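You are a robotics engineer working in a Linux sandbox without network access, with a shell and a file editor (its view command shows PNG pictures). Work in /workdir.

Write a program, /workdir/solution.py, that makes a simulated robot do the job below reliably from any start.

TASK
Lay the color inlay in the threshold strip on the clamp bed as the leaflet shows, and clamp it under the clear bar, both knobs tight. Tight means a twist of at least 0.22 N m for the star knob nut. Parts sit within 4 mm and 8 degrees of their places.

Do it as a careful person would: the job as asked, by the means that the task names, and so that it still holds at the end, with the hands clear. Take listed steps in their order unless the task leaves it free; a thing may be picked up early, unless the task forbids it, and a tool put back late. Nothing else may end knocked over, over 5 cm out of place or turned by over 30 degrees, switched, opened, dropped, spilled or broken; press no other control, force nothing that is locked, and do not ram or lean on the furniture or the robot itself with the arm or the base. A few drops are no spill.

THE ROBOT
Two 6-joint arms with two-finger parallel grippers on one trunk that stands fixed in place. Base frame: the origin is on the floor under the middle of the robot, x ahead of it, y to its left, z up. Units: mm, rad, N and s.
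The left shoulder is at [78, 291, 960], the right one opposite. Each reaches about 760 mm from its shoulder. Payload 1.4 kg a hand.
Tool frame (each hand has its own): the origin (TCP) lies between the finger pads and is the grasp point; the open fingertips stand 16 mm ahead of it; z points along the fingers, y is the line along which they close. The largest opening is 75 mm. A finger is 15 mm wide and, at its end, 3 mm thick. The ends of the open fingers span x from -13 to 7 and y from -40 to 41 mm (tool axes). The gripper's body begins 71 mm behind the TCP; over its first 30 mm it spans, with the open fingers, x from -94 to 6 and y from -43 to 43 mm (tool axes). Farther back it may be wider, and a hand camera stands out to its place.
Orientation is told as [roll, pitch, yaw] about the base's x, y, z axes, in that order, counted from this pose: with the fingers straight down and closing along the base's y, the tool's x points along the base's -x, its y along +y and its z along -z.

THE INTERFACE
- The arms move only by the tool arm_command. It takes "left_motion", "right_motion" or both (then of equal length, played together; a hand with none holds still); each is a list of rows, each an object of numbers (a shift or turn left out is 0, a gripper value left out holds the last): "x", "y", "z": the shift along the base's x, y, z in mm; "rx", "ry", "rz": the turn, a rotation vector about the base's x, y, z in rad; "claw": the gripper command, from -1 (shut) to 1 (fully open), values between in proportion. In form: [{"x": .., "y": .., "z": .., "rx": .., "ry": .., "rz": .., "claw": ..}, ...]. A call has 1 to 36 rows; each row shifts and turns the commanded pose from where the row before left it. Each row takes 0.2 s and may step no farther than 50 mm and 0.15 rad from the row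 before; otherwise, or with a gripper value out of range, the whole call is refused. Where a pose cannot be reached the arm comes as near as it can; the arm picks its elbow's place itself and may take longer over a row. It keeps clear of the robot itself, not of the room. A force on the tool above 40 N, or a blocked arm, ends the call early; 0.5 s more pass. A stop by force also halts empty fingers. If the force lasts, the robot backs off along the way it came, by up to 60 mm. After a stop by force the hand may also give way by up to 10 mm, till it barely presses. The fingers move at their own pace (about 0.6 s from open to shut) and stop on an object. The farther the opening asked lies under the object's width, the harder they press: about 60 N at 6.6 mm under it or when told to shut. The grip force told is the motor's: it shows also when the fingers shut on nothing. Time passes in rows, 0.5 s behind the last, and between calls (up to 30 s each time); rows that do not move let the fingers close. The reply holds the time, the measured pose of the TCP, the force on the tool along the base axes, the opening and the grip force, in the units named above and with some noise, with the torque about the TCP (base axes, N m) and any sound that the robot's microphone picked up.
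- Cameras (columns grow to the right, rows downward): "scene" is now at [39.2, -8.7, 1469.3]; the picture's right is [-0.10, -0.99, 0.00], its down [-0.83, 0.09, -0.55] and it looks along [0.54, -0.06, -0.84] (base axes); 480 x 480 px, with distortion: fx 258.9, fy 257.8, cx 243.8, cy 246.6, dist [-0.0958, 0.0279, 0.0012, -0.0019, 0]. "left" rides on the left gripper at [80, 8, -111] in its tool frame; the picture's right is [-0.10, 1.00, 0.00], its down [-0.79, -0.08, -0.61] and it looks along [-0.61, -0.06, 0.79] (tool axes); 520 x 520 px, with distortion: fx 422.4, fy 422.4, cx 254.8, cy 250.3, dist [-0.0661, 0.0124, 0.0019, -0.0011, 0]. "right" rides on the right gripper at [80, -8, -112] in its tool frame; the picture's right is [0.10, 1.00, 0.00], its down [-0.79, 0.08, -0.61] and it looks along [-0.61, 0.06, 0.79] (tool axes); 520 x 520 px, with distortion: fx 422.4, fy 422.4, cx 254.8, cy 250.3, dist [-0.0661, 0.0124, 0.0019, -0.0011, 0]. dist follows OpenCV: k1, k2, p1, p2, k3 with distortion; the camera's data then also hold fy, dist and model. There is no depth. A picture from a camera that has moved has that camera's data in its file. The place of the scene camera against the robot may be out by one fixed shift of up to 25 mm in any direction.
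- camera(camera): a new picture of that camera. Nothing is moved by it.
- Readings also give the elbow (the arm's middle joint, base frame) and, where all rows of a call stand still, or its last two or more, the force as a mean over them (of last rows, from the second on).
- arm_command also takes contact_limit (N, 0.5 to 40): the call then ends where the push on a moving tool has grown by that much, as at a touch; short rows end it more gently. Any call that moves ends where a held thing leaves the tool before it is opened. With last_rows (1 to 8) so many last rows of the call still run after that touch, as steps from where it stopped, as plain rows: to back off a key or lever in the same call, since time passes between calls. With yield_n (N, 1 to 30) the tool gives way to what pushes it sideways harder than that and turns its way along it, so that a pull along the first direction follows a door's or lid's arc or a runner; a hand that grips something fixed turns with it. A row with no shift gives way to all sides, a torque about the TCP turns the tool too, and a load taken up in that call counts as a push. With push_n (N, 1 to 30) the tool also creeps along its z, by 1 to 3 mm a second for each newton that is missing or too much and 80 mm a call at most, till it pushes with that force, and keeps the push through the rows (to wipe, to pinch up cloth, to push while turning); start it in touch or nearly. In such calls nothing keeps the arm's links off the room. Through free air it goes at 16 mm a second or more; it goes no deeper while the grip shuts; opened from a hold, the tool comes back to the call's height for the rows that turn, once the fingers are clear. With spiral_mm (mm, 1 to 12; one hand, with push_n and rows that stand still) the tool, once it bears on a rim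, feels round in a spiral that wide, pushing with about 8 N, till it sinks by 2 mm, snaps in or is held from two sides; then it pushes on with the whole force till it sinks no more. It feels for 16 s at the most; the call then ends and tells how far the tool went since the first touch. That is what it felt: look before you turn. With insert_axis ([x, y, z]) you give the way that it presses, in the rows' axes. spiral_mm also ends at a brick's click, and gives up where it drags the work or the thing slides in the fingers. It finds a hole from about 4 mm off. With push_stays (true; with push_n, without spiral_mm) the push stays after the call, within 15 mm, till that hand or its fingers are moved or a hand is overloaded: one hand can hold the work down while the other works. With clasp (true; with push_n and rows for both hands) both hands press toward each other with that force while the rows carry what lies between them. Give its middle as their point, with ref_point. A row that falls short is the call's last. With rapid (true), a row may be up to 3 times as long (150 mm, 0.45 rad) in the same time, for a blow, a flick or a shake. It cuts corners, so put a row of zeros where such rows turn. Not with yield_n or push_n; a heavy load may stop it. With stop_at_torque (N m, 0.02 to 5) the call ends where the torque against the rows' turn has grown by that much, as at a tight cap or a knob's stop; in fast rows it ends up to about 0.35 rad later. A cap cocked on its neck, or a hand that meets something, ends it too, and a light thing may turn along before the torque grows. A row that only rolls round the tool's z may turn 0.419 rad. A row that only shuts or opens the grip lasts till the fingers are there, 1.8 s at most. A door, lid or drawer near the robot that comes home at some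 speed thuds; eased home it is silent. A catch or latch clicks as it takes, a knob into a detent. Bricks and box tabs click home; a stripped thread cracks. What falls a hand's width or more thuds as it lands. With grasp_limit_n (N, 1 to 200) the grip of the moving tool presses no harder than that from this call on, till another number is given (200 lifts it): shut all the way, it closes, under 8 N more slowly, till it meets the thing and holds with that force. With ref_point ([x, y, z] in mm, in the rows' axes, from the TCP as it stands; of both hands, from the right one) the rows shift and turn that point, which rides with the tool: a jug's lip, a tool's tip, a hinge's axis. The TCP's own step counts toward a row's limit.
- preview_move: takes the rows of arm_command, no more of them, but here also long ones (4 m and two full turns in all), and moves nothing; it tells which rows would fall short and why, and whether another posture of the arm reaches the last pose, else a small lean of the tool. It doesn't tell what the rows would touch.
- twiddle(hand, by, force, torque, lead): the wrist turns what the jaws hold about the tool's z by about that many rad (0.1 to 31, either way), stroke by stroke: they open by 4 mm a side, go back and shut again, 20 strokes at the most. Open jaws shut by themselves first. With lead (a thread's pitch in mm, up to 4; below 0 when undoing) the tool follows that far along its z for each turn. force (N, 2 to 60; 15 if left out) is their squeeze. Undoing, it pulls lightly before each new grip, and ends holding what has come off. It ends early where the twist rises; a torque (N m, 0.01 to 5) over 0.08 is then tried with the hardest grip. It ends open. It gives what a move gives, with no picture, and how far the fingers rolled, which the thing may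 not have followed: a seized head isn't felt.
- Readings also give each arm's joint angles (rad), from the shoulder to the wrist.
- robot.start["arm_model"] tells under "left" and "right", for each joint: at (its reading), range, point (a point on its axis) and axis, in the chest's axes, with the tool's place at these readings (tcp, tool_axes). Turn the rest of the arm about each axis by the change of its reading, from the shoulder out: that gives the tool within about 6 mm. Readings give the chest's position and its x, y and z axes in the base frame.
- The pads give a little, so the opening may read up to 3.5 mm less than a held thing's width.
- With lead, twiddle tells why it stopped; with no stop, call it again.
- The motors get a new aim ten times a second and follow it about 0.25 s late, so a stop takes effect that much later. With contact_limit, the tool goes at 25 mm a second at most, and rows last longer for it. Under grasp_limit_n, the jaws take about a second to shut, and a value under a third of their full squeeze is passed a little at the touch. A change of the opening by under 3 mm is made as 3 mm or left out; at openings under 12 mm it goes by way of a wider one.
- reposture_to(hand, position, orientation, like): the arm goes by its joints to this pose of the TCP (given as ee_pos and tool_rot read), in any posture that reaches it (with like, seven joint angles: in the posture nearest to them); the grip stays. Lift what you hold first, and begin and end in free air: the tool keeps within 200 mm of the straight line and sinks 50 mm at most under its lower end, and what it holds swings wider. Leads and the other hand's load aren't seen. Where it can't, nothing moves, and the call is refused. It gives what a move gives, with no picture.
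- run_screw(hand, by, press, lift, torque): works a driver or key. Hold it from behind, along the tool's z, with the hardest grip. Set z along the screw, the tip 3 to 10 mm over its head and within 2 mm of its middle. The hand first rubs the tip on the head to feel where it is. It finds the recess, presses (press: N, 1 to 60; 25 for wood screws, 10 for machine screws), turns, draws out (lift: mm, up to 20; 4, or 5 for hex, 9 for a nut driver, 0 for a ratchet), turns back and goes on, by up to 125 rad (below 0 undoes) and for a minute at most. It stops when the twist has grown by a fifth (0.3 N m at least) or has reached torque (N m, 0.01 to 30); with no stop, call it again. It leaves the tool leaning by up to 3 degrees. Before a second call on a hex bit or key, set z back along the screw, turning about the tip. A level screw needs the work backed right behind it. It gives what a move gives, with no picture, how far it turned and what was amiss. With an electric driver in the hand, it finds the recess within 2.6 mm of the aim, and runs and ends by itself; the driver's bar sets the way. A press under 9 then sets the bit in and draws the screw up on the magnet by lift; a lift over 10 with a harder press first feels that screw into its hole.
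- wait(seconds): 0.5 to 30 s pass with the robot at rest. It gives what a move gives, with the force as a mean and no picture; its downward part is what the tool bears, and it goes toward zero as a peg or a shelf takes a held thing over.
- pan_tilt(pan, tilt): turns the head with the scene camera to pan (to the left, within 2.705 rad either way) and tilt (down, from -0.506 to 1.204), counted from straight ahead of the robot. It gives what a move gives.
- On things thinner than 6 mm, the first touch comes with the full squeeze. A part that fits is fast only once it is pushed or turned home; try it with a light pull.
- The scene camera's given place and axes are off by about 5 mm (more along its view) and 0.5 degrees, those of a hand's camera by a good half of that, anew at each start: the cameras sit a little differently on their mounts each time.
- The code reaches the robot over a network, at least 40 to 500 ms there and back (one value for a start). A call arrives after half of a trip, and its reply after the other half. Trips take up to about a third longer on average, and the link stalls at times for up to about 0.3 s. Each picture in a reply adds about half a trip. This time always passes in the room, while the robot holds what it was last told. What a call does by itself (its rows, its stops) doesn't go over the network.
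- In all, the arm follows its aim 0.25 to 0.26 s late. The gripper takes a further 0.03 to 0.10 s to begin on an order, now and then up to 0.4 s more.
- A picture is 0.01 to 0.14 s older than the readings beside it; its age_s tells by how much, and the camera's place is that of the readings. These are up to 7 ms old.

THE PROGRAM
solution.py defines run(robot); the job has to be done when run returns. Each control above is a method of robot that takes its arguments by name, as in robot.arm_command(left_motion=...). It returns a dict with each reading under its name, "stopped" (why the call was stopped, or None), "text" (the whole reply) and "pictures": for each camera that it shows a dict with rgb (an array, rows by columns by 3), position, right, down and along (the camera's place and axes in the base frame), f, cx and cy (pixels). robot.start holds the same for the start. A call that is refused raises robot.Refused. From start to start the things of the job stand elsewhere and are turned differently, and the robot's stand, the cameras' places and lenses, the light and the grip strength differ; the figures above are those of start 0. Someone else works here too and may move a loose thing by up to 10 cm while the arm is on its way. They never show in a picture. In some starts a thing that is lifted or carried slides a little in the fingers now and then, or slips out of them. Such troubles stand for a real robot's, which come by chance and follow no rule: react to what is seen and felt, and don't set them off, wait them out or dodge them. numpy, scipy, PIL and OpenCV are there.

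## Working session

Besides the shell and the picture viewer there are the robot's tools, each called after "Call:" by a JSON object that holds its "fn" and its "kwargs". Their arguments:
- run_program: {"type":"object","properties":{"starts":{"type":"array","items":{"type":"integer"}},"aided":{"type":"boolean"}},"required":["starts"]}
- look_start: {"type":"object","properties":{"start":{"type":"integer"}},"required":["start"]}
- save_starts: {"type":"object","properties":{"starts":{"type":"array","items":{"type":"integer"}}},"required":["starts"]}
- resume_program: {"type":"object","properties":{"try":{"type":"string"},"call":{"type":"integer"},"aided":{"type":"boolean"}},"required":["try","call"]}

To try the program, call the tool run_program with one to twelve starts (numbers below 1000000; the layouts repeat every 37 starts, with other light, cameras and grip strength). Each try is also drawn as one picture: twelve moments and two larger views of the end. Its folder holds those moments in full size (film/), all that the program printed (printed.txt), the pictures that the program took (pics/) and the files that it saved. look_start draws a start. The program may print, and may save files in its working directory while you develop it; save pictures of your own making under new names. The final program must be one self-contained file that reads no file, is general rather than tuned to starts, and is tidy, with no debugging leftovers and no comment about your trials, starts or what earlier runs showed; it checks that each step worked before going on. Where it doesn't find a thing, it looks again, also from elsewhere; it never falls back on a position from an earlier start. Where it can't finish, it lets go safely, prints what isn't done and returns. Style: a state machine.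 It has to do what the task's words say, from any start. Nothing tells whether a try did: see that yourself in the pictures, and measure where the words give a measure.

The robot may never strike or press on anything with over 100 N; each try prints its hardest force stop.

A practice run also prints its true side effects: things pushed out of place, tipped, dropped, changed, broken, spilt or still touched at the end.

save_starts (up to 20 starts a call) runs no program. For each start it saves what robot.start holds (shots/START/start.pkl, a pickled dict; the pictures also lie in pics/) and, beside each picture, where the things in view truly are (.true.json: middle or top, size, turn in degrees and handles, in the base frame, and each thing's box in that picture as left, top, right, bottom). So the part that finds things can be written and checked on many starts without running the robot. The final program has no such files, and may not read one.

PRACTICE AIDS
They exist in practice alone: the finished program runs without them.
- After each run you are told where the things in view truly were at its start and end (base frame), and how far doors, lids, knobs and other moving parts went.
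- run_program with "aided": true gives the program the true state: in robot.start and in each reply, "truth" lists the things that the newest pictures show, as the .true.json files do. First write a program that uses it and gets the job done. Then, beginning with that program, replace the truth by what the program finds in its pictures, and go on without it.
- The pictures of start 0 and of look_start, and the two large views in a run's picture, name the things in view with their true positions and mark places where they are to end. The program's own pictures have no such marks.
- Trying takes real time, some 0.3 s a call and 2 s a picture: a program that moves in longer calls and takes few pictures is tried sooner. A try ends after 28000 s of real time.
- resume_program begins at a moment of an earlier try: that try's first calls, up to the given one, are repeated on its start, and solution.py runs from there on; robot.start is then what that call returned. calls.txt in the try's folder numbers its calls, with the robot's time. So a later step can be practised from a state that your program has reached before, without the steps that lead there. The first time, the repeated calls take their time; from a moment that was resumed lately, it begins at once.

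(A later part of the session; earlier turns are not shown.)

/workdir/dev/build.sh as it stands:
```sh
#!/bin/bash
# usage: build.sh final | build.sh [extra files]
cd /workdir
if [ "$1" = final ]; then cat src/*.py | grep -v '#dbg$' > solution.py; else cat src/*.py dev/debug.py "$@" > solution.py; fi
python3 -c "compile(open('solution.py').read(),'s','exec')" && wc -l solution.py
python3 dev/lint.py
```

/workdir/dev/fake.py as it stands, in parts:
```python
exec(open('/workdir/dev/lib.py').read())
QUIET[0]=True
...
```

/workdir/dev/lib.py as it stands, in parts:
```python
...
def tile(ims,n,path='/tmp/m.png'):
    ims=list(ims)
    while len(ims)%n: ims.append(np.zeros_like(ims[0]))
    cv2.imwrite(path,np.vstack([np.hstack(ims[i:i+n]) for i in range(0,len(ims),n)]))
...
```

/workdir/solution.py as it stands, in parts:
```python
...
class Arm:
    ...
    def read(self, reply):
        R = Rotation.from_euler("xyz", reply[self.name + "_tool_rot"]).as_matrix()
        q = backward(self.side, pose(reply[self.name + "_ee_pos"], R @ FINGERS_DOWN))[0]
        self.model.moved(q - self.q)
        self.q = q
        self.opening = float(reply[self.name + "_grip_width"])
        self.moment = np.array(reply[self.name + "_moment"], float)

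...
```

```bash
cd /workdir && cat src/60_bench.py
```

```text
# ----------------------------------------------------------------- the bench

PARKED = np.array([-0.85, 0.08, 1.65, 1.35, math.pi / 2, -0.5])
FIRST_LOOKS = [((0, -20, 10), 430, 0, 0.3), ((0, -100, 10), 260, -1.2, 0.2), ((0, -100, 10), 250, 1.6, 0.5),
               ((-130, -40, 0), 380, 0, 0), ((130, -70, 0), 380, 0, 0.3), ((-110, -330, 0), 380, 0, 0),
               ((60, -330, 0), 380, 0, 0.1)]
SIGHT_LINE = unit([0.0, -0.28, 1.0])
TABLE_TOP = Solid(box(3000, 3000, -100, TABLE), 1e3)
LEAFLET = Solid([(x, y, z) for x, z in ((229, -60), (290, 280), (500, 280), (500, -60)) for y in (-330, 330)], 1e3)
TUB = Solid(np.add(box(240, 200, TABLE, 70), (175, 558, 0)), 1e3)
BED_SIDES = Solid(box(96, 344, -50, 50), 1e3)
STUD_ROOM = [Solid(np.add(box(12, 12, 0, STUD_TOP), (0, y, 0)), 1e3) for y in (STUD_PLACE, -STUD_PLACE)]
FIXED = [(solid, np.eye(4)) for solid in (TABLE_TOP, LEAFLET, TUB, BOARD, BED, *STUD_ROOM)]


def finger_points(opening):
    points = []
    for z in (FINGER_LENGTH, 12, 6, 0, -7, -15, -25, -36, -47, -54, -70):
        far = np.interp(z, (-54, -47, -36, 12.4, FINGER_LENGTH), (-93, -70, -52, -7.5, -6.5))
        thick = np.interp(z, (-54, -12, 13, FINGER_LENGTH), (25, 7.6, 3.3, 2.6))
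        across = np.linspace(far, FINGER_EDGE, int((FINGER_EDGE - far) / 9) + 2)
        points += [(x, y, z) for x in across for y in (0, thick)]
    return np.vstack(both_fingers(points, opening))


def hand_points(arm, opening):
    """Points on the hand's surface, in the tool frame."""
    body = np.stack(grid(np.linspace(-94, 6, 10), np.linspace(-43, 43, 9), [-71]), axis=1)
    back = np.stack(grid([-95, -44, 7], [-43, 0, 43], [-95]), axis=1)
    wrist = np.stack(grid([-74, -44, -14], [-30, 0, 30], [-120, -145, -170, -200]), axis=1)
    camera = apply(arm.mount, np.stack(grid([-15, -5, 5, 15], [-15, -5, 5, 15], [2, -12, -25]), axis=1))
    bracket = between((0, 0, -119), (60, 0, -119), np.linspace(0, 1, 7))
    return np.vstack([finger_points(opening), body, back, wrist, camera, bracket])


def clearance(poses, points, obstacles):
    """For each pose of a cloud of points, its least distance from the obstacles."""
    placed = [(apply(T, solid.corners), solid.planes @ inverse(T), solid.fillet) for solid, T in obstacles]

    def least_gaps(some):
        cloud, least = apply(some, points), np.full(len(some), 60.0)
        low, high = cloud.min(axis=(0, 1)) - 60, cloud.max(axis=(0, 1)) + 60
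        for corners, planes, fillet in placed:
            if np.all(corners.max(axis=0) > low) and np.all(corners.min(axis=0) < high):
                gaps = (planes[:, :3] @ cloud.reshape(-1, 3).T + planes[:, 3:]).max(axis=0) - fillet
                least = np.minimum(least, gaps.reshape(len(some), -1).min(axis=1))
        return least

    return in_batches(least_gaps, poses, 2 + 30000 // len(points))


def drooping(in_hand, points):
    """Points of a held thing, its longer end sunk as far as it may come to hang in a grip off its middle."""
    grip = inverse(in_hand)[0, 3]
    return points - np.outer(0.003 * np.maximum(grip * (grip - points[:, 0]), 0), UP)


def redness(colour):
    return np.log((colour[..., 0] + 4) / (colour[..., 1] + 4))


def warmth(colour):
    return np.log((colour[..., 0] + 4) / (colour[..., 2] + 4))


class Bench:
    """The board with its bed and loose things, as far as they are known, and the arms over it."""

    def __init__(self, robot):
        self.robot = robot
        self.arms = [Arm(robot, "left"), Arm(robot, "right")]
        self.things = [Thing(kind) for kind in (STRIP, *PIECES, *PIECES, BAR, KNOB, KNOB)]
        self.bed_redness, self.light = {}, {}

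    def all_of(self, kind):
        return [thing for thing in self.things if thing.kind is kind]

    def inlaid(self):
        return [thing for thing in self.things if thing.laid and thing.kind in PIECES]

    def bodies(self, without=()):
        return [(solid, thing.T) for thing in self.things for solid in thing.kind.solids
                if thing.T is not None and thing not in without]

    def obstacles(self, without=()):
        return FIXED + self.bodies(without)

    def fixture_outline(self, camera):
        least_red = self.bed_redness[camera]

        def bed(inside, outside):
            red = redness(inside)
            return logistic(15 * (red - least_red)) * logistic(20 * (red - redness(outside) - 0.12))

        def board(inside, outside):
            warmer = warmth(inside) - warmth(outside)
            return logistic(25 * (warmer - 0.12)) * logistic(15 * (least_red - redness(inside)))

        def outline(view, eye, reach):
            parts = [(BED, bed, 1.5), (BOARD, board, 3.0)]
            if reach < 5 and np.linalg.norm(eye) < 450:
                parts += [(solid, None, 1.5) for solid in PINS + STUDS]
            covers = self.covers()
            for solid, likeness, margin in parts:
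                points, tangents, out = edge_points(solid, eye)
                keep = view.is_free(view.project(points))
                others = [cover for cover in covers if cover[0] is not solid and (likeness or cover[0] is not BED)]
                keep[keep] = unhidden(points[keep], eye, others, margin, margin + 2)
                yield points[keep], tangents[keep], out[keep], likeness

        return outline

    def search_bed(self, view, camera, T, doubt):
        """Finds the bed from afar as the red patch of the right shape."""
        red = redness(cv2.blur(view.image, (3, 3))) * (view.image[..., 0] > 60)
        found = []
        for least_red in (0.22, 0.28, 0.34, 0.40, 0.46, 0.52):
            for blob in blobs(view, red > least_red, 600)[:3]:
                start = T
                if camera == "scene":
                    start = pose(view.on_level([blob.middle], BOARD_HEIGHT)[0], T[:3, :3])
                rough, cost = blob.fit(BED.corners * 1.01, start, doubt)
                if cost < 60:
                    self.bed_redness[camera] = float(np.median(red[blob.mask > 0])) - 0.13
                    fit = fit_edges([view], rough, self.fixture_outline(camera), doubt, (6, 4, 2, 2), start)
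                    found.append((fit.count, self.bed_redness[camera], fit))
        if not found or max(f[0] for f in found) < 80:
            return None
        _, self.bed_redness[camera], fit = max(found, key=lambda f: f[0])
        return fit

    def find_bed(self):
        """Places the robot against the bench with the head's camera."""
        for head in (None, (0.0, 0.95), (0.35, 0.9), (-0.35, 0.9), (0.0, 0.7)):
            if head:
                self.robot.pan_tilt(pan=head[0], tilt=head[1])
            view = View(self.robot.camera(camera="scene")["pictures"]["scene"])
            record(view, "scene")  #dbg
            fit = self.search_bed(view, "scene", np.eye(4), spread(40, 40, 15, 0.012, 0.012, 0.15))
            if fit and fit.share > 0.65:
                log("bed", fit.T[:3, 3], np.degrees(heading(fit.T)), fit.share, fit.count, self.bed_redness)  #dbg
                place = pose([*fit.T[:2, 3], (fit.T[2, 3] + BOARD_HEIGHT) / 2], rot_z(heading(fit.T)))
                for arm in self.arms:
                    arm.model = Calibration(arm.side, inverse(place))
                return
        raise Setback("the clamp bed is not in sight")

    def survey(self):
        """Teaches each arm where it truly is, and finds the loose things."""
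        for arm in self.arms:
            mount, share = find_mount(arm, self.robot.start["pictures"][arm.name])
            if share > 0.4:
                arm.mount = mount
            start = arm.q
            arm.sweep(lambda shares: between(start, PARKED, shares))
        self.find_bed()
        views = []
        for arm in self.arms:
            for (x, y, z), away, yaw, slant in FIRST_LOOKS:
                view = self.look_at(arm, (x, y * arm.side, z), away, yaw * arm.side, slant)
                if view is not None:
                    self.notice(view)
                    views.append(view)
        for kind in (STRIP, BAR):
            self.all_of(kind)[0].T = match_slab([view for view in views if view.wood is not None], kind, self.covers())
        self.search(self.things, None, views, rounds=1)

    def look(self, arm):
        """A picture from the hand, its place pinned down by the bed and board where they show."""
        view = View(self.robot.camera(camera=arm.name)["pictures"][arm.name])
        arm.model.last_miss = np.eye(4)
        hide_fingers(view, arm)
        view.T = arm.tool @ arm.mount
        self.carry(arm)
        to_origin = np.eye(6)
        to_origin[:3, 3:] = np.cross(np.eye(3), arm.tool[:3, 3])
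        doubt = 2 * to_origin @ arm.model.doubt(arm.q) @ to_origin.T
        if arm.name in self.bed_redness:
            fit = self.follow_bed(view, arm.name, doubt)
        else:
            fit = self.search_bed(view, arm.name, np.eye(4), doubt)
        view.pinned, before = fit is not None and fit.count >= 25 and fit.share > 0.55, arm.tool  #dbg
        if fit is not None and fit.count >= 25 and fit.share > 0.55:
            view.T = inverse(fit.T) @ view.T
            arm.model.learn(arm.q, view.T @ inverse(arm.mount), to_origin.T @ fit.information @ to_origin)
            self.carry(arm)
        self.weigh_light(view, arm.name)
        log("look", len(VIEWS), arm.name, fit and (round(fit.share, 2), fit.count), "at", arm.tool[:3, 3], "moved", show(offset(arm.tool, before)))  #dbg
        record(view, arm.name, arm)  #dbg
        return view

    def covers(self, without=()):
        return [(solid, np.eye(4)) for solid in (BED, *STUDS)] + self.bodies(without)

    def in_sight(self, view, points, without=()):
        seen = view.is_free(view.project(points))
        seen[seen] = unhidden(points[seen], view.T[:3, 3], self.covers(without), 2.0, 0.0)
        return seen

    def weigh_light(self, view, camera):
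        """Takes the board's wood as the picture's measure of colour, or else that of the last picture."""
        pixels = view.project(BARE_WOOD[self.in_sight(view, BARE_WOOD)])
        if len(pixels) > 25:
            wood = view.sample(pixels[None])[0]
            self.light[camera] = (np.median(hues(wood), axis=0), np.percentile(hues(wood) @ TINT, 30),
                                  0.94 * np.percentile(wood[:, 0], 95))
        view.wood, view.untinted, view.glare = self.light.get(camera, (None, 0.0, 255.0))

    def follow_bed(self, view, camera, doubt):
        """Finds the bed and the board near where the arm's model puts them."""
        point = view.on_level([(view.size[0] / 2, 150)], 0)[0]
        J = np.c_[np.eye(3), -np.cross(np.eye(3), point)]
        pixels = math.sqrt(np.trace(J @ doubt @ J.T)) * view.focal[0] / np.linalg.norm(point - view.T[:3, 3])
        fits = []
        for widen in (1, 2.5):
            reaches = narrowing(min(50, widen * max(10, 2 * pixels)))
            fits.append(fit_edges([view], np.eye(4), self.fixture_outline(camera), doubt * widen ** 2, reaches))
            if fits[0].share > 0.85:
                break
        return fits[-1] if fits[-1].share > fits[0].share + 0.04 else fits[0]

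    @staticmethod
    def carry(arm):
        if arm.held:
            arm.held.T = arm.tool @ arm.in_hand

    def moving_points(self, arm, opening=None):
        points = hand_points(arm, arm.opening if opening is None else opening)
        if arm.held:
            surface = arm.held.kind.surface
            points = np.vstack([points, apply(arm.in_hand, np.vstack([surface, drooping(arm.in_hand, surface)]))])
        return points

    @staticmethod
    def hull(arm, margin):
        """An obstacle round the arm, from its hand to its shoulder."""
        points = [*apply(arm.tool, hand_points(arm, arm.opening)), apply(arm.model.base, shoulder(arm.side))]
        return Solid(points, 1e3, fillet=margin), np.eye(4)

    def travel(self, arm, T, opening=None, step=42.0):
        """Goes to T through free air, by the joints, lifting the shoulder as far as things require."""
        start, end = arm.aim, arm.joints(T)
        points, obstacles = self.moving_points(arm), self.obstacles([arm.held]) + [self.hull(self.other(arm), 10)]

        def joints(shares, lift):
            across = logistic(9 * (shares - 0.5)) * 1.0225 - 0.01125 if lift else shares
            q = between(start, end + arm.lag.sag * bool(arm.held), across)
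            q[:, 1] -= lift * np.sin(math.pi * shares) ** 0.7
            return q

        shares, ways = np.linspace(0, 1, 25), []
        for lift in (0, 0.06, 0.12, 0.2, 0.3, 0.45):
            room = clearance(arm.model.tool(joints(shares, lift)), points, obstacles)
            wanted = np.minimum(22, np.minimum(room[0] + 90 * shares, room[-1] + 90 * (1 - shares)) - 4)
            ways.append((min(0, (room - wanted).min()), -lift))
            if ways[-1][0] == 0:
                break
        lift = -max(ways)[1]
        arm.sweep(lambda shares: joints(np.clip(shares, 0, 1), lift), step, opening)
        self.carry(arm)

    def park(self, arm):
        if abs(arm.q - PARKED).max() > 0.1:
            self.travel(arm, arm.model.tool(PARKED))

    def use(self, arm):
        """Clears the bench of the other arm."""
        self.park(self.other(arm))

    def other(self, arm):
        return self.arms[arm is self.arms[0]]

    def vantage(self, arm, point, away, yaw=None, slant=0.0, busy=None):
        """A pose from which the hand's camera has the point in sight, clear of a busy hand; or None."""
        yaws, leans, ranges = grid(degrees(-180, 170, 10), degrees(-45, 30, 7.5), away * np.array([1, 1.2, 1.45]))
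        R = attitude(yaws, leans)
        sight = R @ arm.mount[:3, :3] @ SIGHT_LINE
        eyes = point - ranges[:, None] * sight
        poses = pose(eyes - R @ arm.mount[:3, 3], R)
        q, usable = arm.model.joints(poses)
        slants = np.arccos(-sight[:, 2])
        cost = 2 * abs(slants - slant) + 3 * (ranges / away - 1) + arm.crowding(q)
        cost += 0.25 * np.linalg.norm(q - arm.q, axis=1) if yaw is None else abs(wrap(yaws - yaw))
        points, obstacles = self.moving_points(arm), self.obstacles([arm.held])
        if busy:
            hand = apply(busy.tool, hand_points(busy, busy.opening)[len(finger_points(0)):])
            usable &= ~Solid(hand, 1e3).hides(point, eyes, 15)
            cost += 1.5 * abs(sight @ np.cross(UP, busy.tool[:3, 1])) + 12 * np.maximum(slants - 0.95, 0)
            obstacles.append(self.hull(busy, 45))
        for some in np.array_split(np.argsort(cost + 1e3 * ~usable)[:usable.sum()], 1 + usable.sum() // 40):
            if len(some) and len(clear := some[clearance(poses[some], points, obstacles) > 25]):
                return poses[clear[0]]
        return None

    def look_at(self, arm, point, away, yaw=None, slant=0.0):
        T = self.vantage(arm, np.array(point, float), away, yaw, slant)
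        if T is None:
            return None
        self.use(arm)
        self.travel(arm, T)
        return self.look(arm)

    def notice(self, view, wanted=None):
        """Brings the small loose parts up to date with a picture; the wanted one is measured anew."""
        if view.wood is None:
            return
        spots, eye = seeds(view), view.T[:3, 3]
        loose = [thing for thing in self.things if not thing.kind.long and not thing.laid
                 and thing not in (arm.held for arm in self.arms)]

        def shows_at(thing, colour, pixel, within):
            body = [(solid, thing.T) for solid in thing.kind.solids]
            behind = view.on_level([pixel], TABLE)
            return thing.kind.colour == colour and not unhidden(behind, eye, body, within, 0.0)[0]

        def is_known(colour, pixel):
            return any(shows_at(thing, colour, pixel, 1) for thing in self.things if thing.T is not None)

        for thing in (thing for thing in loose if thing.T is not None):
            plain = unit(eye - thing.middle)[2] > 0.6 and self.shows_whole(view, thing.kind, thing.T, [thing])
            if thing is wanted or plain and not any(shows_at(thing, *spot, 15) for spot in spots):
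                thing.forget()
        moved = [thing for thing in loose if thing.T is None and thing.last_place is not None]
        spots += [(thing.kind.colour, pixel) for thing in moved
                  if view.is_free(pixel := view.project(thing.last_place + 5 * UP))]
        for on_board in (True, False):
            missing = [thing for thing in loose if thing.T is None]
            found = [self.identify(view, colour, pixel, on_board, alike) for colour, pixel in spots
                     if (alike := [thing for thing in missing if thing.kind.colour == colour])
                     and not is_known(colour, pixel) and self.in_sight(view, view.on_level([pixel], 6))[0] == on_board]
            for _, kind, T in sorted(filter(None, found), key=lambda match: -match[0]):
                middle = apply(T, kind.middle)
                alike = [thing for thing in missing if thing.T is None and thing.kind is kind]
                if alike and not is_known(kind.colour, view.project(middle)):
                    ways = [np.linalg.norm(thing.last_place - middle) if thing in moved else 150 for thing in alike]
                    thing = alike[np.argmin(ways)]
                    thing.found_at(T)
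                    log("  found", kind.name, _, thing.middle, np.degrees(heading(T)), np.degrees(tilt(T)))  #dbg

    def identify(self, view, colour, pixel, on_board, missing):
        """The worth, kind and pose of what shows at the pixel, or None. Only a moved thing can be on the bed."""
        found = []
        by_bed = clearance(pose(view.on_level([pixel], 25)[0]), np.zeros((1, 3)), [(BED, np.eye(4))]) < 20
        for kind in (kind for kind in (*PIECES, KNOB) if kind.colour == colour):
            if on_board:
                worth, share, T = match(view, kind, pixel)
                sure = worth > 5 and share > 0.62 and self.shows_whole(view, kind, T)
                found.append((worth + 1.5, kind, T, sure))
            if by_bed and any(thing.kind is kind and thing.last_place is not None for thing in missing):
                relief = Relief([(BED, np.eye(4)), *self.bodies([thing for thing in self.things if not thing.laid])])
                worth, share, T = match_perched(view, kind, pixel, relief, self.covers())
                sure = worth > 8 and share > 0.72 and self.shows_whole(view, kind, T, self.things)
                found.append((worth, kind, T, sure))
        *best, sure = max(found, key=lambda match: match[0], default=[False])
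        return best if sure else None

    def shows_whole(self, view, kind, T, without=()):
        near = np.linalg.norm(T[:3, 3] - view.T[:3, 3]) < 500
        return near and self.in_sight(view, apply(T, kind.surface), without).mean() > 0.9

    def search(self, things, near=None, views=(), rounds=3):
        """Looks over the bench, outward from near and from ever other sides, till the things are found."""
        views = list(views)
        if near is not None and near[2] > BED_TOP:
            for away, yaw, slant in ((230, 0.0, 0.2), (210, 1.2, 0.5), (210, -1.2, 0.5)):
                if any(thing.T is None and not thing.kind.long for thing in things):
                    if view := self.look_at(self.nearest_arm(near), (*near[:2], BED_TOP + 15), away, yaw, slant):
                        self.notice(view)
        xs, ys = grid(np.arange(-200, 221, 30), np.arange(-480, 481, 30))
        cells = np.c_[xs, ys, 0 * xs + 3.0]
        left_out = [(TUB, np.eye(4))] + [(BED, np.eye(4))] * (near is None)
        cells = cells[clearance(pose(cells), np.zeros((1, 3)), left_out) > 12]
        surround = np.array([(0, 0, 0), (22, 0, 0), (-22, 0, 0), (0, 22, 0), (0, -22, 0)])
        order = np.hypot(*((cells - (near if near is not None else (-20, 0, 0)))[:, :2] * (1, 0.6)).T)
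        for away, slant, turn in ((400, 0.15, 0.0), (300, 0.45, 0.9), (260, 0.2, -0.9))[:rounds]:
            unseen, counted = np.ones(len(cells), bool), len(views) if turn else 0
            while True:
                for view in views[counted:]:
                    free = view.is_free(view.project(cells[:, None] + surround)).all(axis=1)
                    unseen &= ~(free & (np.linalg.norm(cells - view.T[:3, 3], axis=1) < 1.2 * away))
                if len(views) > counted:
                    recent = [view for view in views[-8:] if view.wood is not None]
                    for thing in things:
                        if thing.T is None and thing.kind.long:
                            thing.T = match_slab(recent, thing.kind, self.covers())
                counted = len(views)
                if all(thing.T is not None for thing in things):
                    return
                if not unseen.any():
                    break
                first = np.argmin(order + 1e4 * ~unseen)
                group = unseen & (np.linalg.norm(cells - cells[first], axis=1) < 0.3 * away)
                unseen[first] = False
                point = cells[group].mean(axis=0)
                arm = self.nearest_arm(point)
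                view = self.look_at(arm, point, away, turn * arm.side, slant)
                if view is not None:
                    self.notice(view)
                    views.append(view)

    def nearest_arm(self, point):
        return min(self.arms, key=lambda arm: np.linalg.norm(apply(arm.model.base, shoulder(arm.side)) - point))
```

```bash
cd /workdir && cp solution.py /tmp/final_14.py && python3 - <<'E'
exec(open('dev/lib.py').read())
ims=[]
for n in ['777_right','781_left','782_right','796_right','798_right','829_right','833_left','834_right','876_left','877_right','989_left','990_right']:
    im=cv2.imread(f'runs/051_start30/pics/{n}.png'); cv2.putText(im,n,(5,20),0,0.7,(0,255,0),2); ims.append(im)
tile(ims,4)
E
sed -n 755,800p runs/051_start30/calls.txt; cat dev/debug.py
```

```text
755 1697.7 s camera
756 1706.0 s arm_command
757 1707.1 s arm_command
758 1709.4 s arm_command
759 1710.5 s arm_command
760 1715.6 s arm_command
761 1723.1 s arm_command
762 1723.3 s camera
763 1729.9 s arm_command
764 1735.0 s arm_command
765 1735.2 s camera
766 1744.1 s arm_command
767 1752.0 s arm_command
768 1752.9 s arm_command
769 1753.2 s camera
770 1753.5 s camera
771 1755.1 s arm_command
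772 1757.5 s arm_command
773 1758.6 s arm_command
774 1763.5 s arm_command
775 1771.5 s arm_command
776 1771.7 s camera
777 1777.6 s arm_command
778 1782.1 s arm_command
779 1782.3 s camera
780 1787.5 s arm_command
781 1791.7 s arm_command
782 1791.9 s camera
783 1795.6 s arm_command
784 1795.8 s camera
785 1801.6 s arm_command
786 1805.5 s arm_command
787 1805.8 s camera
788 1810.6 s arm_command
789 1814.1 s arm_command
790 1814.3 s camera
791 1818.8 s arm_command
792 1822.3 s arm_command
793 1822.5 s camera
794 1827.1 s arm_command
795 1831.0 s arm_command
796 1831.2 s camera
797 1836.5 s arm_command
798 1836.7 s camera
799 1840.9 s arm_command
800 1844.2 s arm_command


import pickle, time as _time
VIEWS = []
_LOG = []
np.set_printoptions(precision=1, suppress=True, linewidth=200)
def log(*a):
    if not _LOG: _LOG.append(open("dbg.txt", "w"))
    print(*[round(float(x), 2) if isinstance(x, (float, np.floating)) else x for x in a], file=_LOG[0], flush=True)
def tilt(T): return math.acos(np.clip(T[2, 2], -1, 1))
def show(x):
    return np.r_[x[:3], np.degrees(x[3:])]
def record(view, name, arm=None):
    d = dict(name=name, rgb=view.image.astype(np.uint8), T=view.T.copy(), told=view.told, focal=view.focal, centre=view.centre, dist=view.dist, free=np.packbits(view.free))
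    if arm is not None:
        d.update(tool=arm.tool, mount=arm.mount, opening=arm.opening, q=arm.q, base=arm.model.base, pinned=view.pinned)
    view.index = len(VIEWS)
    VIEWS.append(None)
    with open("views.pkl", "ab") as f: pickle.dump(d, f)
TAG=['']
def trace(arm, r):
    if not hasattr(arm,'aim'): return
    n=arm.name
    d=dict(name=n, tag=TAG[0], call=_N[0], aim=arm.aim, q=arm.q, j=np.delete(r[n+'_joint angles'],2), sag=arm.lag.sag, drag=arm.lag.drag, friction=arm.lag.friction, F=np.array(r[n+'_wrist_force']), M=arm.moment, opening=arm.opening, tool=arm.tool, text=r['text'] if TAG[0] else '')
    with open("trace.pkl","ab") as f: pickle.dump(d,f)
def describe(T):
    y=T[:3,1]; yaw=np.arctan2(-y[0],y[1]); roll=np.arcsin(y[2]); z=(rot_z(yaw)@rot_x(roll)).T@T[:3,2]
    return 'y%d l%d r%d'%tuple(np.rint(np.degrees([yaw,np.arctan2(-z[0],-z[2]),roll])))

_N=[0,0.0]
import resource
def CALLS(): return "call %d t=%d" % tuple(_N) + " cpu=%d rss=%d" % (_time.process_time(), resource.getrusage(resource.RUSAGE_SELF).ru_maxrss/1024)
class Counted:
    def __init__(self, robot): self._r=robot; self.start=robot.start; self.Refused=robot.Refused
    def __getattr__(self, name):
        def f(**k):
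            r=getattr(self._r,name)(**k); _N[0]+=1; _N[1]=r.get("t",_N[1])
            if r.get("sound") or "sound" in r["text"].lower() and "none" not in r["text"].lower().split("sound")[1][:12]: log("   SOUND", r["text"].lower().split("sound")[1][:90].replace("\n"," | "))
            odd=[l for l in r["text"].split("\n") if l and not l.startswith(("t:","left_","right_","chest","head","left joints","right joints","stops so far","stopped in"))]
            if odd and name=="arm_command": log("   TEXT",odd)
            if r.get("stopped"): log("   STOPPED", r["stopped"])
            return r
        return f
def run(robot):
    Job(Counted(robot)).run()

def snapshot(job, state):
    if state.name not in ("CHOOSE","LAY","TAKE","FETCH","RECOVER","FIND","TIGHTEN"): return
    b=job.bench; ix=lambda t: None if t is None else b.things.index(t)
    d=dict(state=state.name, inspected=job.inspected, red=b.bed_redness, light=b.light, things=[{k:v for k,v in t.__dict__.items() if k!="kind"} for t in b.things],
           done=[(STEPS.index(s),ix(t)) for s,t in job.done.items()], step=job.step and STEPS.index(job.step), thing=ix(job.thing), arm=job.arm and job.arm.name,
           arms=[dict(model=a.model.__dict__, lag=a.lag.__dict__, held=ix(a.held), own={k:v for k,v in a.__dict__.items() if k not in("robot","model","lag","held")}) for a in b.arms])
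    with open("snaps.pkl","ab") as f: pickle.dump((_N[0],d),f)
def restore(robot, blob):
    import base64, zlib
    n,d=pickle.loads(zlib.decompress(base64.b64decode(blob))); _N[0]=n
    robot=Counted(robot); st=dict(robot.start); st["pictures"]={k:robot._r.camera(camera=k)["pictures"][k] for k in ("left","right")}; robot.start=st; _N[0]+=2
    job=Job(robot); b=job.bench; b.bed_redness,b.light=d["red"],d.get("light") or {k:(w,w@TINT-0.02,240.) for k,w in d["wood"].items()}
    for t,x in zip(b.things,d["things"]): t.__dict__.update(x)
    for a,x in zip(b.arms,d["arms"]):
        a.model.__dict__.update(x["model"]); a.lag.__dict__.update(x["lag"]); a.__dict__.update(x["own"]); a.held=None if x["held"] is None else b.things[x["held"]]
        if a.name==d["arm"]: job.arm=a
    job.surveyed=True; job.inspected=d.get("inspected",True)
    job.done={STEPS[s]:b.things[t] for s,t in d["done"]}
    for s,t in job.done.items():
        if s.kind is STRIP: t.T=pose(t.T[:3,3],rot_z(heading(t.T)))
        if s.kind in PIECES: t.seat=s.kind.seats[s.place]; t.T=job.worker.strip.T@t.in_strip
    if d["step"] is not None:
        job.step=STEPS[d["step"]]; job.thing=b.things[d["thing"]]; job.planner=Planner(b,job.thing,job.worker.place_of(*job.step))
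    return job, State[d["state"]]
PEEK=[False]
def peek(bench, arm):
    if not PEEK[0]: return
    r=bench.robot.camera(camera=arm.name); v=View(r["pictures"][arm.name]); v.T=arm.tool@arm.mount; v.pinned=False; record(v,arm.name,arm)
    log("  peek",len(VIEWS)-1,[(t["centre"],t["yaw"],t["tilt"]) for t in r.get("truth",[]) if "bar" in t["name"]])
```

View /tmp/m.png

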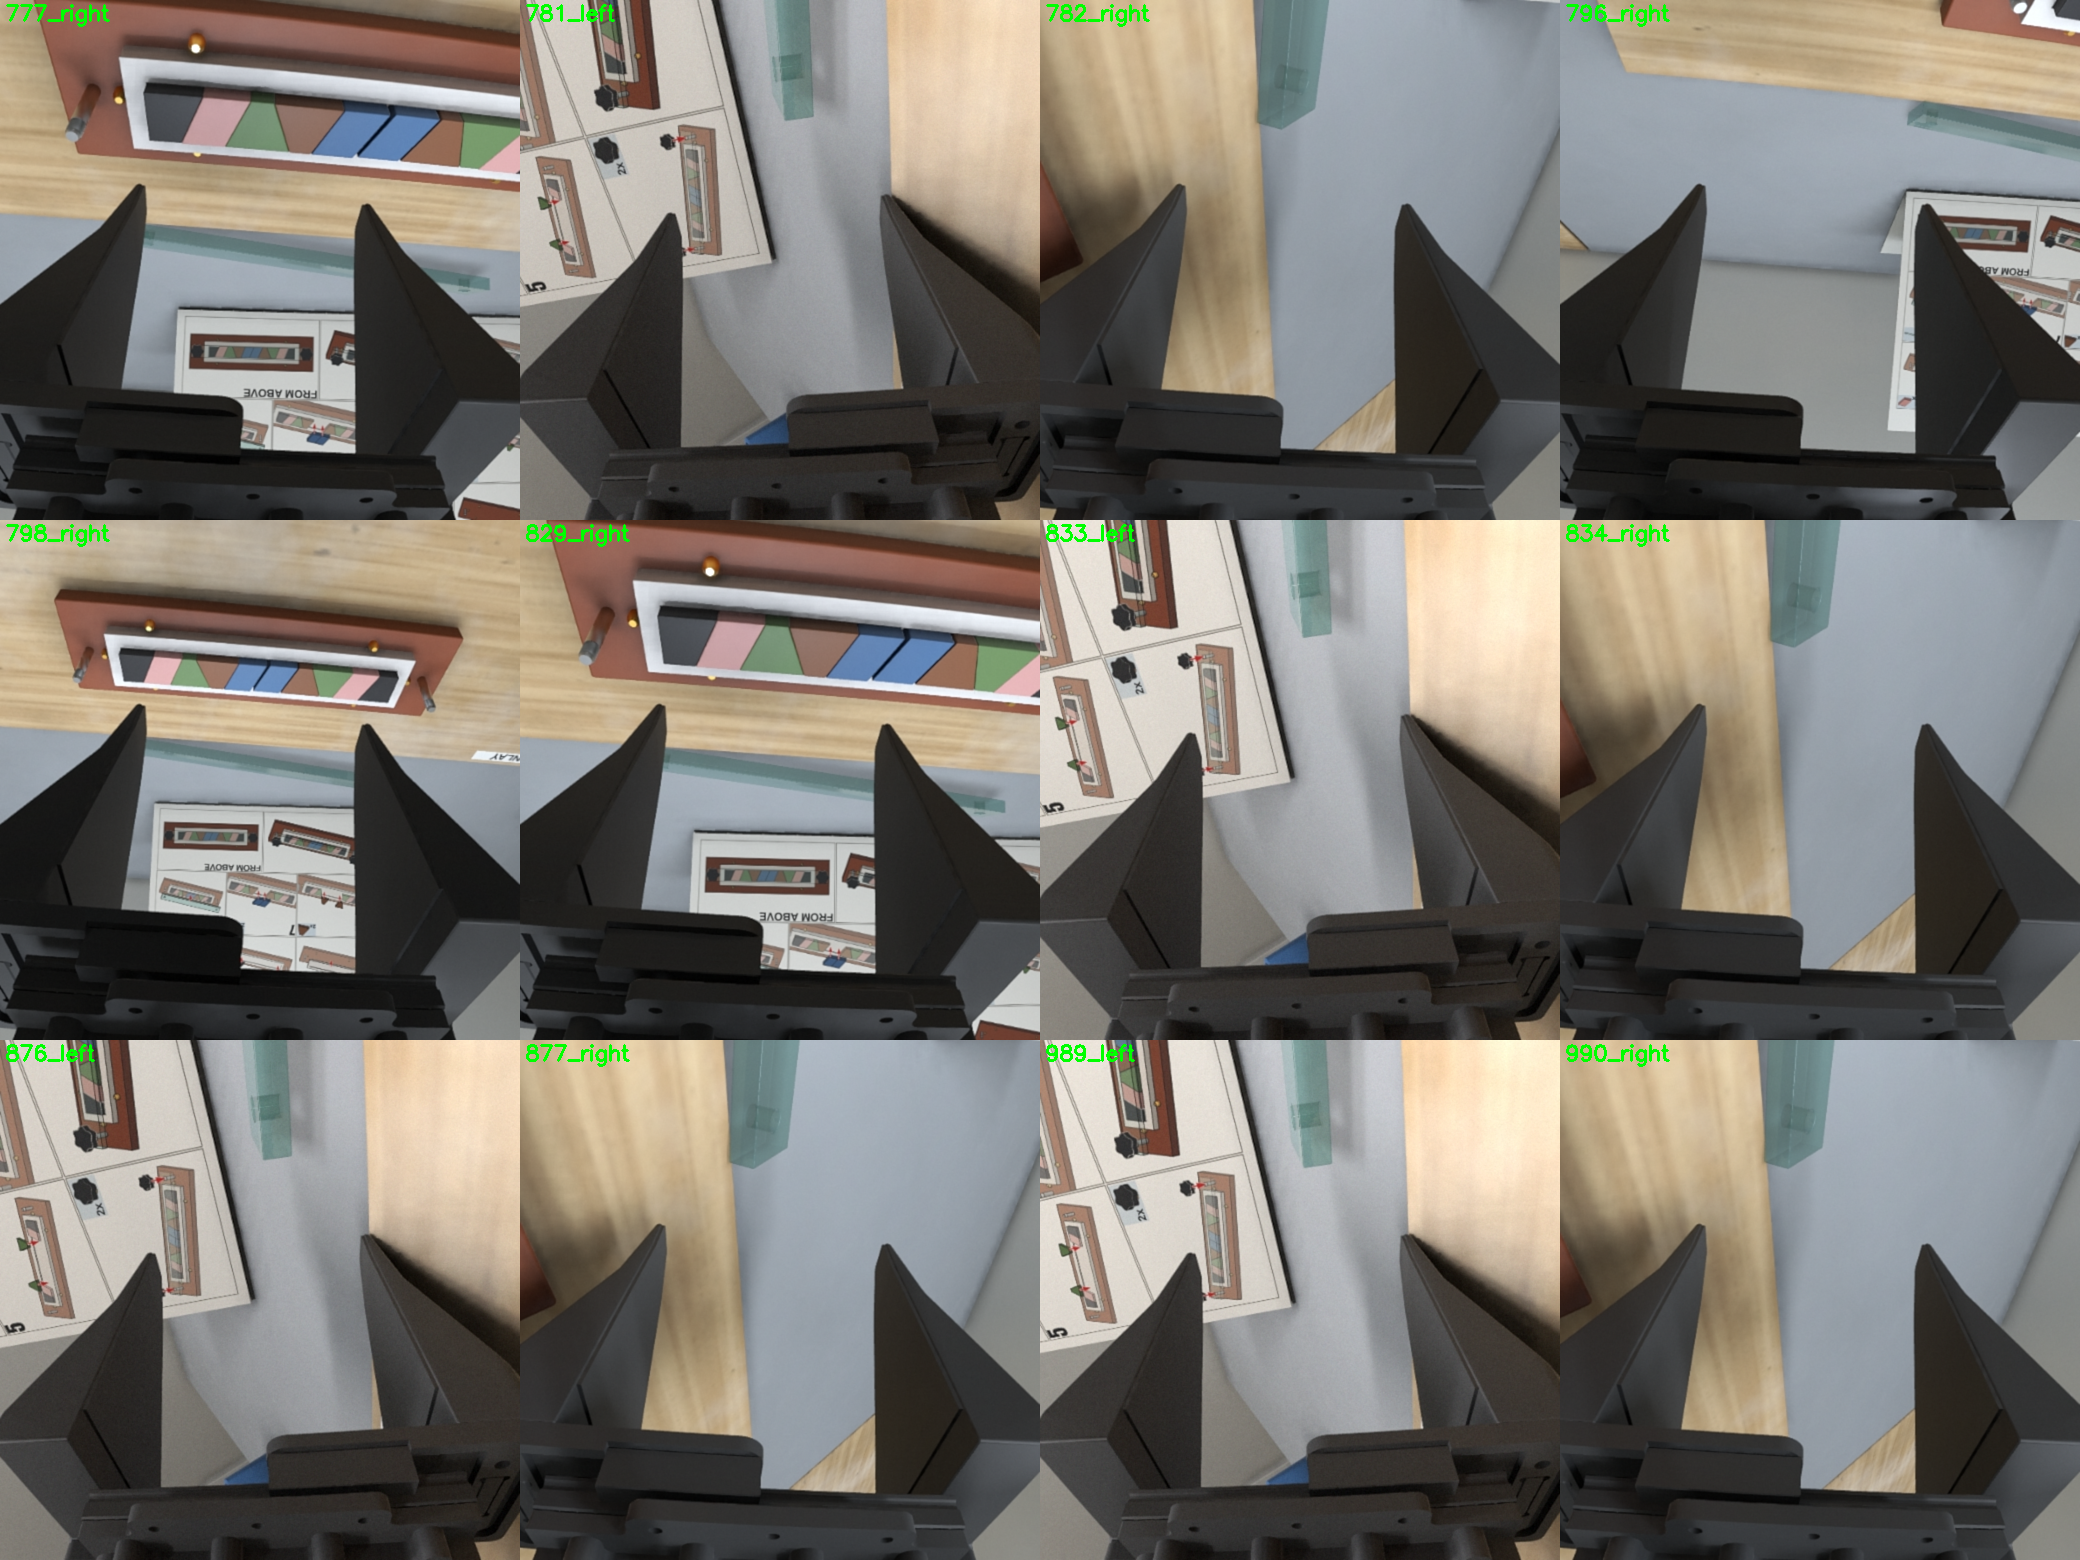

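```bash
cd /workdir && dev/build.sh
```

```text
2970 solution.py
unknown attribute model __dict__ 2956
unknown attribute lag __dict__ 2956
unknown attribute model __dict__ 2947
unknown attribute lag __dict__ 2947
```

Call:
{"fn": "run_program", "kwargs": {"starts": [30,67,29,36]}}

```text
start 30: the program ran to its end; ended at 1992 s after 818 calls; force stops 2, the hardest at 40 N; side effects: none; picture: runs/052_start30/film.png
truly, at the start (base frame, mm): grooved threshold strip middle [432.0, -82.0, 758.0], turned 109.0 degrees; blue inlay piece middle [617.0, 212.0, 758.0], turned -79.0 degrees; blue inlay piece middle [528.0, -256.0, 758.0], turned -81.0 degrees; brown inlay piece middle [468.0, -304.0, 758.0], turned -99.0 degrees; brown inlay piece middle [640.0, -340.0, 758.0], turned -59.0 degrees; green inlay piece middle [579.0, -338.0, 758.0], turned -37.0 degrees; green inlay piece middle [395.0, 365.0, 758.0], turned 55.0 degrees; pink inlay piece middle [638.0, 330.0, 758.0], turned 158.0 degrees; pink inlay piece middle [509.0, 235.0, 758.0], turned -117.0 degrees; black inlay piece middle [535.0, 340.0, 758.0], turned -10.0 degrees; black inlay piece middle [718.0, -234.0, 752.0], turned -19.0 degrees; clear pressure bar middle [735.0, -10.0, 752.0], turned -97.0 degrees; star knob nut middle [576.0, 279.0, 763.0], turned 43.0 degrees; star knob nut middle [441.0, -406.0, 763.0], turned 101.0 degrees; inlay parts board middle [547.0, -20.0, 746.0], turned -90.0 degrees; inlay clamp bed middle [567.0, -20.0, 782.0], turned -90.0 degrees
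truly, at the end (base frame, mm): grooved threshold strip middle [566.0, -19.0, 778.0], turned -90.0 degrees; blue inlay piece middle [566.0, -7.0, 787.0], turned -90.0 degrees; blue inlay piece middle [566.0, -31.0, 787.0], turned -90.0 degrees; brown inlay piece middle [567.0, 16.0, 787.0], turned 90.0 degrees; brown inlay piece middle [566.0, -57.0, 787.0], turned -90.0 degrees; green inlay piece middle [567.0, -81.0, 787.0], turned -90.0 degrees; green inlay piece middle [566.0, 39.0, 787.0], turned 90.0 degrees; pink inlay piece middle [567.0, -104.0, 787.0], turned -90.0 degrees; pink inlay piece middle [566.0, 63.0, 787.0], turned 89.0 degrees; black inlay piece middle [566.0, 85.0, 787.0], turned 87.0 degrees; black inlay piece middle [566.0, -125.0, 787.0], turned -90.0 degrees; clear pressure bar middle [737.0, -10.0, 752.0], turned -97.0 degrees; star knob nut middle [576.0, 279.0, 763.0], turned 43.0 degrees; star knob nut middle [441.0, -406.0, 763.0], turned 101.0 degrees
Not done: laying a bar, laying a knob, laying a knob, tightening the knobs (the bar is not where it was).

start 67: the program ran to its end; ended at 2999 s after 1334 calls; force stops 0; side effects: none; picture: runs/052_start67/film.png
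truly, at the start (base frame, mm): grooved threshold strip middle [432.0, -82.0, 758.0], turned 109.0 degrees; blue inlay piece middle [617.0, 212.0, 758.0], turned -79.0 degrees; blue inlay piece middle [528.0, -256.0, 758.0], turned -81.0 degrees; brown inlay piece middle [468.0, -304.0, 758.0], turned -99.0 degrees; brown inlay piece middle [640.0, -340.0, 758.0], turned -59.0 degrees; green inlay piece middle [579.0, -338.0, 758.0], turned -37.0 degrees; green inlay piece middle [395.0, 365.0, 758.0], turned 55.0 degrees; pink inlay piece middle [638.0, 330.0, 758.0], turned 158.0 degrees; pink inlay piece middle [509.0, 235.0, 758.0], turned -117.0 degrees; black inlay piece middle [535.0, 340.0, 758.0], turned -10.0 degrees; black inlay piece middle [718.0, -234.0, 752.0], turned -19.0 degrees; clear pressure bar middle [735.0, -10.0, 752.0], turned -97.0 degrees; star knob nut middle [576.0, 279.0, 763.0], turned 43.0 degrees; star knob nut middle [441.0, -406.0, 763.0], turned 101.0 degrees
truly, at the end (base frame, mm): grooved threshold strip middle [566.0, -19.0, 778.0], turned -90.0 degrees; blue inlay piece middle [566.0, -7.0, 787.0], turned 89.0 degrees; blue inlay piece middle [566.0, -31.0, 787.0], turned -90.0 degrees; brown inlay piece middle [567.0, 17.0, 787.0], turned 90.0 degrees; brown inlay piece middle [566.0, -57.0, 787.0], turned -91.0 degrees; green inlay piece middle [566.0, -81.0, 787.0], turned -90.0 degrees; green inlay piece middle [566.0, 41.0, 787.0], turned 90.0 degrees; pink inlay piece middle [566.0, -104.0, 787.0], turned -90.0 degrees; pink inlay piece middle [567.0, 65.0, 787.0], turned 88.0 degrees; black inlay piece middle [567.0, 86.0, 787.0], turned 89.0 degrees; black inlay piece middle [566.0, -125.0, 787.0], turned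 -90.0 degrees; clear pressure bar middle [567.0, -21.0, 799.0], turned -90.0 degrees; star knob nut middle [567.0, 132.0, 817.0], turned -113.0 degrees; star knob nut middle [566.0, -172.0, 817.0], turned 51.0 degrees
The inlay is laid and clamped.

start 29: the program ran to its end; ended at 3079 s after 1409 calls; force stops 0; side effects: none; picture: runs/052_start29/film.png
truly, at the start (base frame, mm): grooved threshold strip middle [424.0, 15.0, 758.0], turned 111.0 degrees; blue inlay piece middle [490.0, 423.0, 758.0], turned 71.0 degrees; blue inlay piece middle [669.0, -282.0, 758.0], turned 17.0 degrees; brown inlay piece middle [449.0, -195.0, 758.0], turned -159.0 degrees; brown inlay piece middle [564.0, -359.0, 758.0], turned -30.0 degrees; green inlay piece middle [724.0, -185.0, 746.0], turned -89.0 degrees; green inlay piece middle [417.0, 285.0, 758.0], turned -176.0 degrees; pink inlay piece middle [576.0, 281.0, 758.0], turned 59.0 degrees; pink inlay piece middle [636.0, 344.0, 758.0], turned -130.0 degrees; black inlay piece middle [546.0, 445.0, 753.0], turned 40.0 degrees; black inlay piece middle [498.0, -257.0, 758.0], turned 84.0 degrees; clear pressure bar middle [747.0, 97.0, 746.0], turned 86.0 degrees; star knob nut middle [416.0, 423.0, 763.0], turned -76.0 degrees; star knob nut middle [378.0, -167.0, 752.0], turned 86.0 degrees; inlay parts board middle [547.0, 30.0, 746.0], turned -90.0 degrees; inlay clamp bed middle [567.0, 30.0, 782.0], turned -90.0 degrees
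truly, at the end (base frame, mm): grooved threshold strip middle [566.0, 31.0, 778.0], turned 90.0 degrees; blue inlay piece middle [566.0, 42.0, 787.0], turned -90.0 degrees; blue inlay piece middle [566.0, 18.0, 787.0], turned 90.0 degrees; brown inlay piece middle [566.0, 68.0, 787.0], turned 90.0 degrees; brown inlay piece middle [566.0, -7.0, 787.0], turned -90.0 degrees; green inlay piece middle [567.0, -30.0, 787.0], turned -90.0 degrees; green inlay piece middle [566.0, 92.0, 787.0], turned 90.0 degrees; pink inlay piece middle [566.0, 115.0, 787.0], turned -90.0 degrees; pink inlay piece middle [567.0, -54.0, 787.0], turned 90.0 degrees; black inlay piece middle [567.0, 136.0, 787.0], turned 90.0 degrees; black inlay piece middle [566.0, -75.0, 787.0], turned -90.0 degrees; clear pressure bar middle [567.0, 31.0, 799.0], turned 90.0 degrees; star knob nut middle [567.0, 182.0, 817.0], turned 179.0 degrees; star knob nut middle [567.0, -122.0, 817.0], turned -52.0 degrees
The inlay is laid and clamped.

start 36: the program ran to its end; ended at 2498 s after 1085 calls; force stops 0; side effects: none; picture: runs/052_start36/film.png
truly, at the start (base frame, mm): grooved threshold strip middle [386.0, 13.0, 757.0], turned 93.0 degrees; blue inlay piece middle [405.0, 206.0, 758.0], turned -154.0 degrees; blue inlay piece middle [573.0, -225.0, 758.0], turned 98.0 degrees; brown inlay piece middle [443.0, -239.0, 758.0], turned -92.0 degrees; brown inlay piece middle [498.0, -366.0, 758.0], turned 130.0 degrees; green inlay piece middle [566.0, -344.0, 758.0], turned 67.0 degrees; green inlay piece middle [507.0, 210.0, 758.0], turned -85.0 degrees; pink inlay piece middle [550.0, 303.0, 758.0], turned -138.0 degrees; pink inlay piece middle [639.0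, 278.0, 758.0], turned -32.0 degrees; black inlay piece middle [582.0, 229.0, 758.0], turned -49.0 degrees; black inlay piece middle [373.0, -294.0, 749.0], turned 42.0 degrees; clear pressure bar middle [715.0, 13.0, 755.0], turned -97.0 degrees; star knob nut middle [370.0, 344.0, 757.0], turned -84.0 degrees; star knob nut middle [682.0, -298.0, 763.0], turned 8.0 degrees
truly, at the end (base frame, mm): grooved threshold strip middle [567.0, -21.0, 778.0], turned 90.0 degrees; blue inlay piece middle [445.0, 25.0, 758.0], turned -136.0 degrees; blue inlay piece middle [573.0, -225.0, 758.0], turned 98.0 degrees; brown inlay piece middle [567.0, 17.0, 787.0], turned 88.0 degrees; brown inlay piece middle [567.0, -58.0, 787.0], turned -90.0 degrees; green inlay piece middle [567.0, -82.0, 787.0], turned -90.0 degrees; green inlay piece middle [567.0, 41.0, 787.0], turned 90.0 degrees; pink inlay piece middle [567.0, -106.0, 787.0], turned 90.0 degrees; pink inlay piece middle [567.0, 64.0, 787.0], turned -90.0 degrees; black inlay piece middle [567.0, 85.0, 787.0], turned 90.0 degrees; black inlay piece middle [567.0, -126.0, 787.0], turned -90.0 degrees; clear pressure bar middle [717.0, 13.0, 755.0], turned -97.0 degrees; star knob nut middle [370.0, 344.0, 757.0], turned -84.0 degrees; star knob nut middle [682.0, -298.0, 763.0], turned 8.0 degrees
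Not done: laying a blue piece, laying a blue piece, laying a bar, laying a knob, laying a knob, tightening the knobs (no grip will do for laying the blue piece).
```

```bash
cd /workdir && grep -n -E "SETBACK|STOPPED|CRASH" runs/052_start30/dbg.txt runs/052_start36/dbg.txt runs/052_start67/dbg.txt runs/052_start29/dbg.txt | cut -c1-220
```

```text
runs/052_start30/dbg.txt:793:SETBACK the bar is not where it was
runs/052_start30/dbg.txt:841:SETBACK the bar is not where it was
runs/052_start30/dbg.txt:887:   STOPPED stopped in row 20 (left hand): the force on the tool passed its limit at 40 N (the readings are from after the stop); the commanded pose is now the measured one
runs/052_start30/dbg.txt:888:SETBACK a move was stopped in row 20 (left hand): the force on the tool passed its limit at 40 N (the readings are from after the stop); the commanded pose is now the measured one
runs/052_start30/dbg.txt:921:SETBACK the bar is not where it was
runs/052_start30/dbg.txt:971:SETBACK the bar is not where it was
runs/052_start30/dbg.txt:1021:SETBACK the bar is not where it was
runs/052_start30/dbg.txt:1074:SETBACK the bar is not where it was
runs/052_start30/dbg.txt:1118:   STOPPED stopped in row 21 (left hand): the force on the tool passed its limit at 40 N (the readings are from after the stop); the commanded pose is now the measured one
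runs/052_start30/dbg.txt:1119:SETBACK a move was stopped in row 21 (left hand): the force on the tool passed its limit at 40 N (the readings are from after the stop); the commanded pose is now the measured one
runs/052_start30/dbg.txt:1148:SETBACK the bar is not where it was
runs/052_start36/dbg.txt:232:SETBACK the grip on the pink piece missed
runs/052_start36/dbg.txt:682:SETBACK the blue piece has left its seat
runs/052_start36/dbg.txt:1056:SETBACK the blue piece does not go into the groove
runs/052_start36/dbg.txt:1239:SETBACK no grip will do for laying the blue piece
runs/052_start36/dbg.txt:1268:SETBACK no grip will do for laying the blue piece
runs/052_start36/dbg.txt:1301:SETBACK no grip will do for laying the blue piece
runs/052_start36/dbg.txt:1330:SETBACK no grip will do for laying the blue piece
runs/052_start36/dbg.txt:1359:SETBACK no grip will do for laying the blue piece
runs/052_start36/dbg.txt:1388:SETBACK no grip will do for laying the blue piece
runs/052_start36/dbg.txt:1417:SETBACK no grip will do for laying the blue piece
runs/052_start36/dbg.txt:1447:SETBACK no grip will do for laying the blue piece
runs/052_start67/dbg.txt:155:SETBACK the grip on the black piece missed
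runs/052_start67/dbg.txt:1150:   STOPPED stopped in row 3 (left hand): the torque grew by the amount asked; the commanded pose is now the measured one
runs/052_start67/dbg.txt:1178:   STOPPED stopped in row 14 (right hand): the torque grew by the amount asked; the commanded pose is now the measured one
runs/052_start67/dbg.txt:1192:   STOPPED stopped in row 17 (left hand): the torque grew by the amount asked; the commanded pose is now the measured one
runs/052_start29/dbg.txt:218:SETBACK the grip on the pink piece missed
runs/052_start29/dbg.txt:998:SETBACK the bar does not lie in its place
runs/052_start29/dbg.txt:1188:   STOPPED stopped in row 10 (right hand): the torque grew by the amount asked; the commanded pose is now the measured one
runs/052_start29/dbg.txt:1201:   STOPPED stopped in row 18 (right hand): the torque grew by the amount asked; the commanded pose is now the measured one
runs/052_start29/dbg.txt:1208:   STOPPED stopped in row 4 (right hand): the torque grew by the amount asked; the commanded pose is now the measured one
runs/052_start29/dbg.txt:1215:   STOPPED stopped in row 4 (right hand): the torque grew by the amount asked; the commanded pose is now the measured one
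runs/052_start29/dbg.txt:1249:   STOPPED stopped in row 23 (left hand): the torque grew by the amount asked; the commanded pose is now the measured one
```

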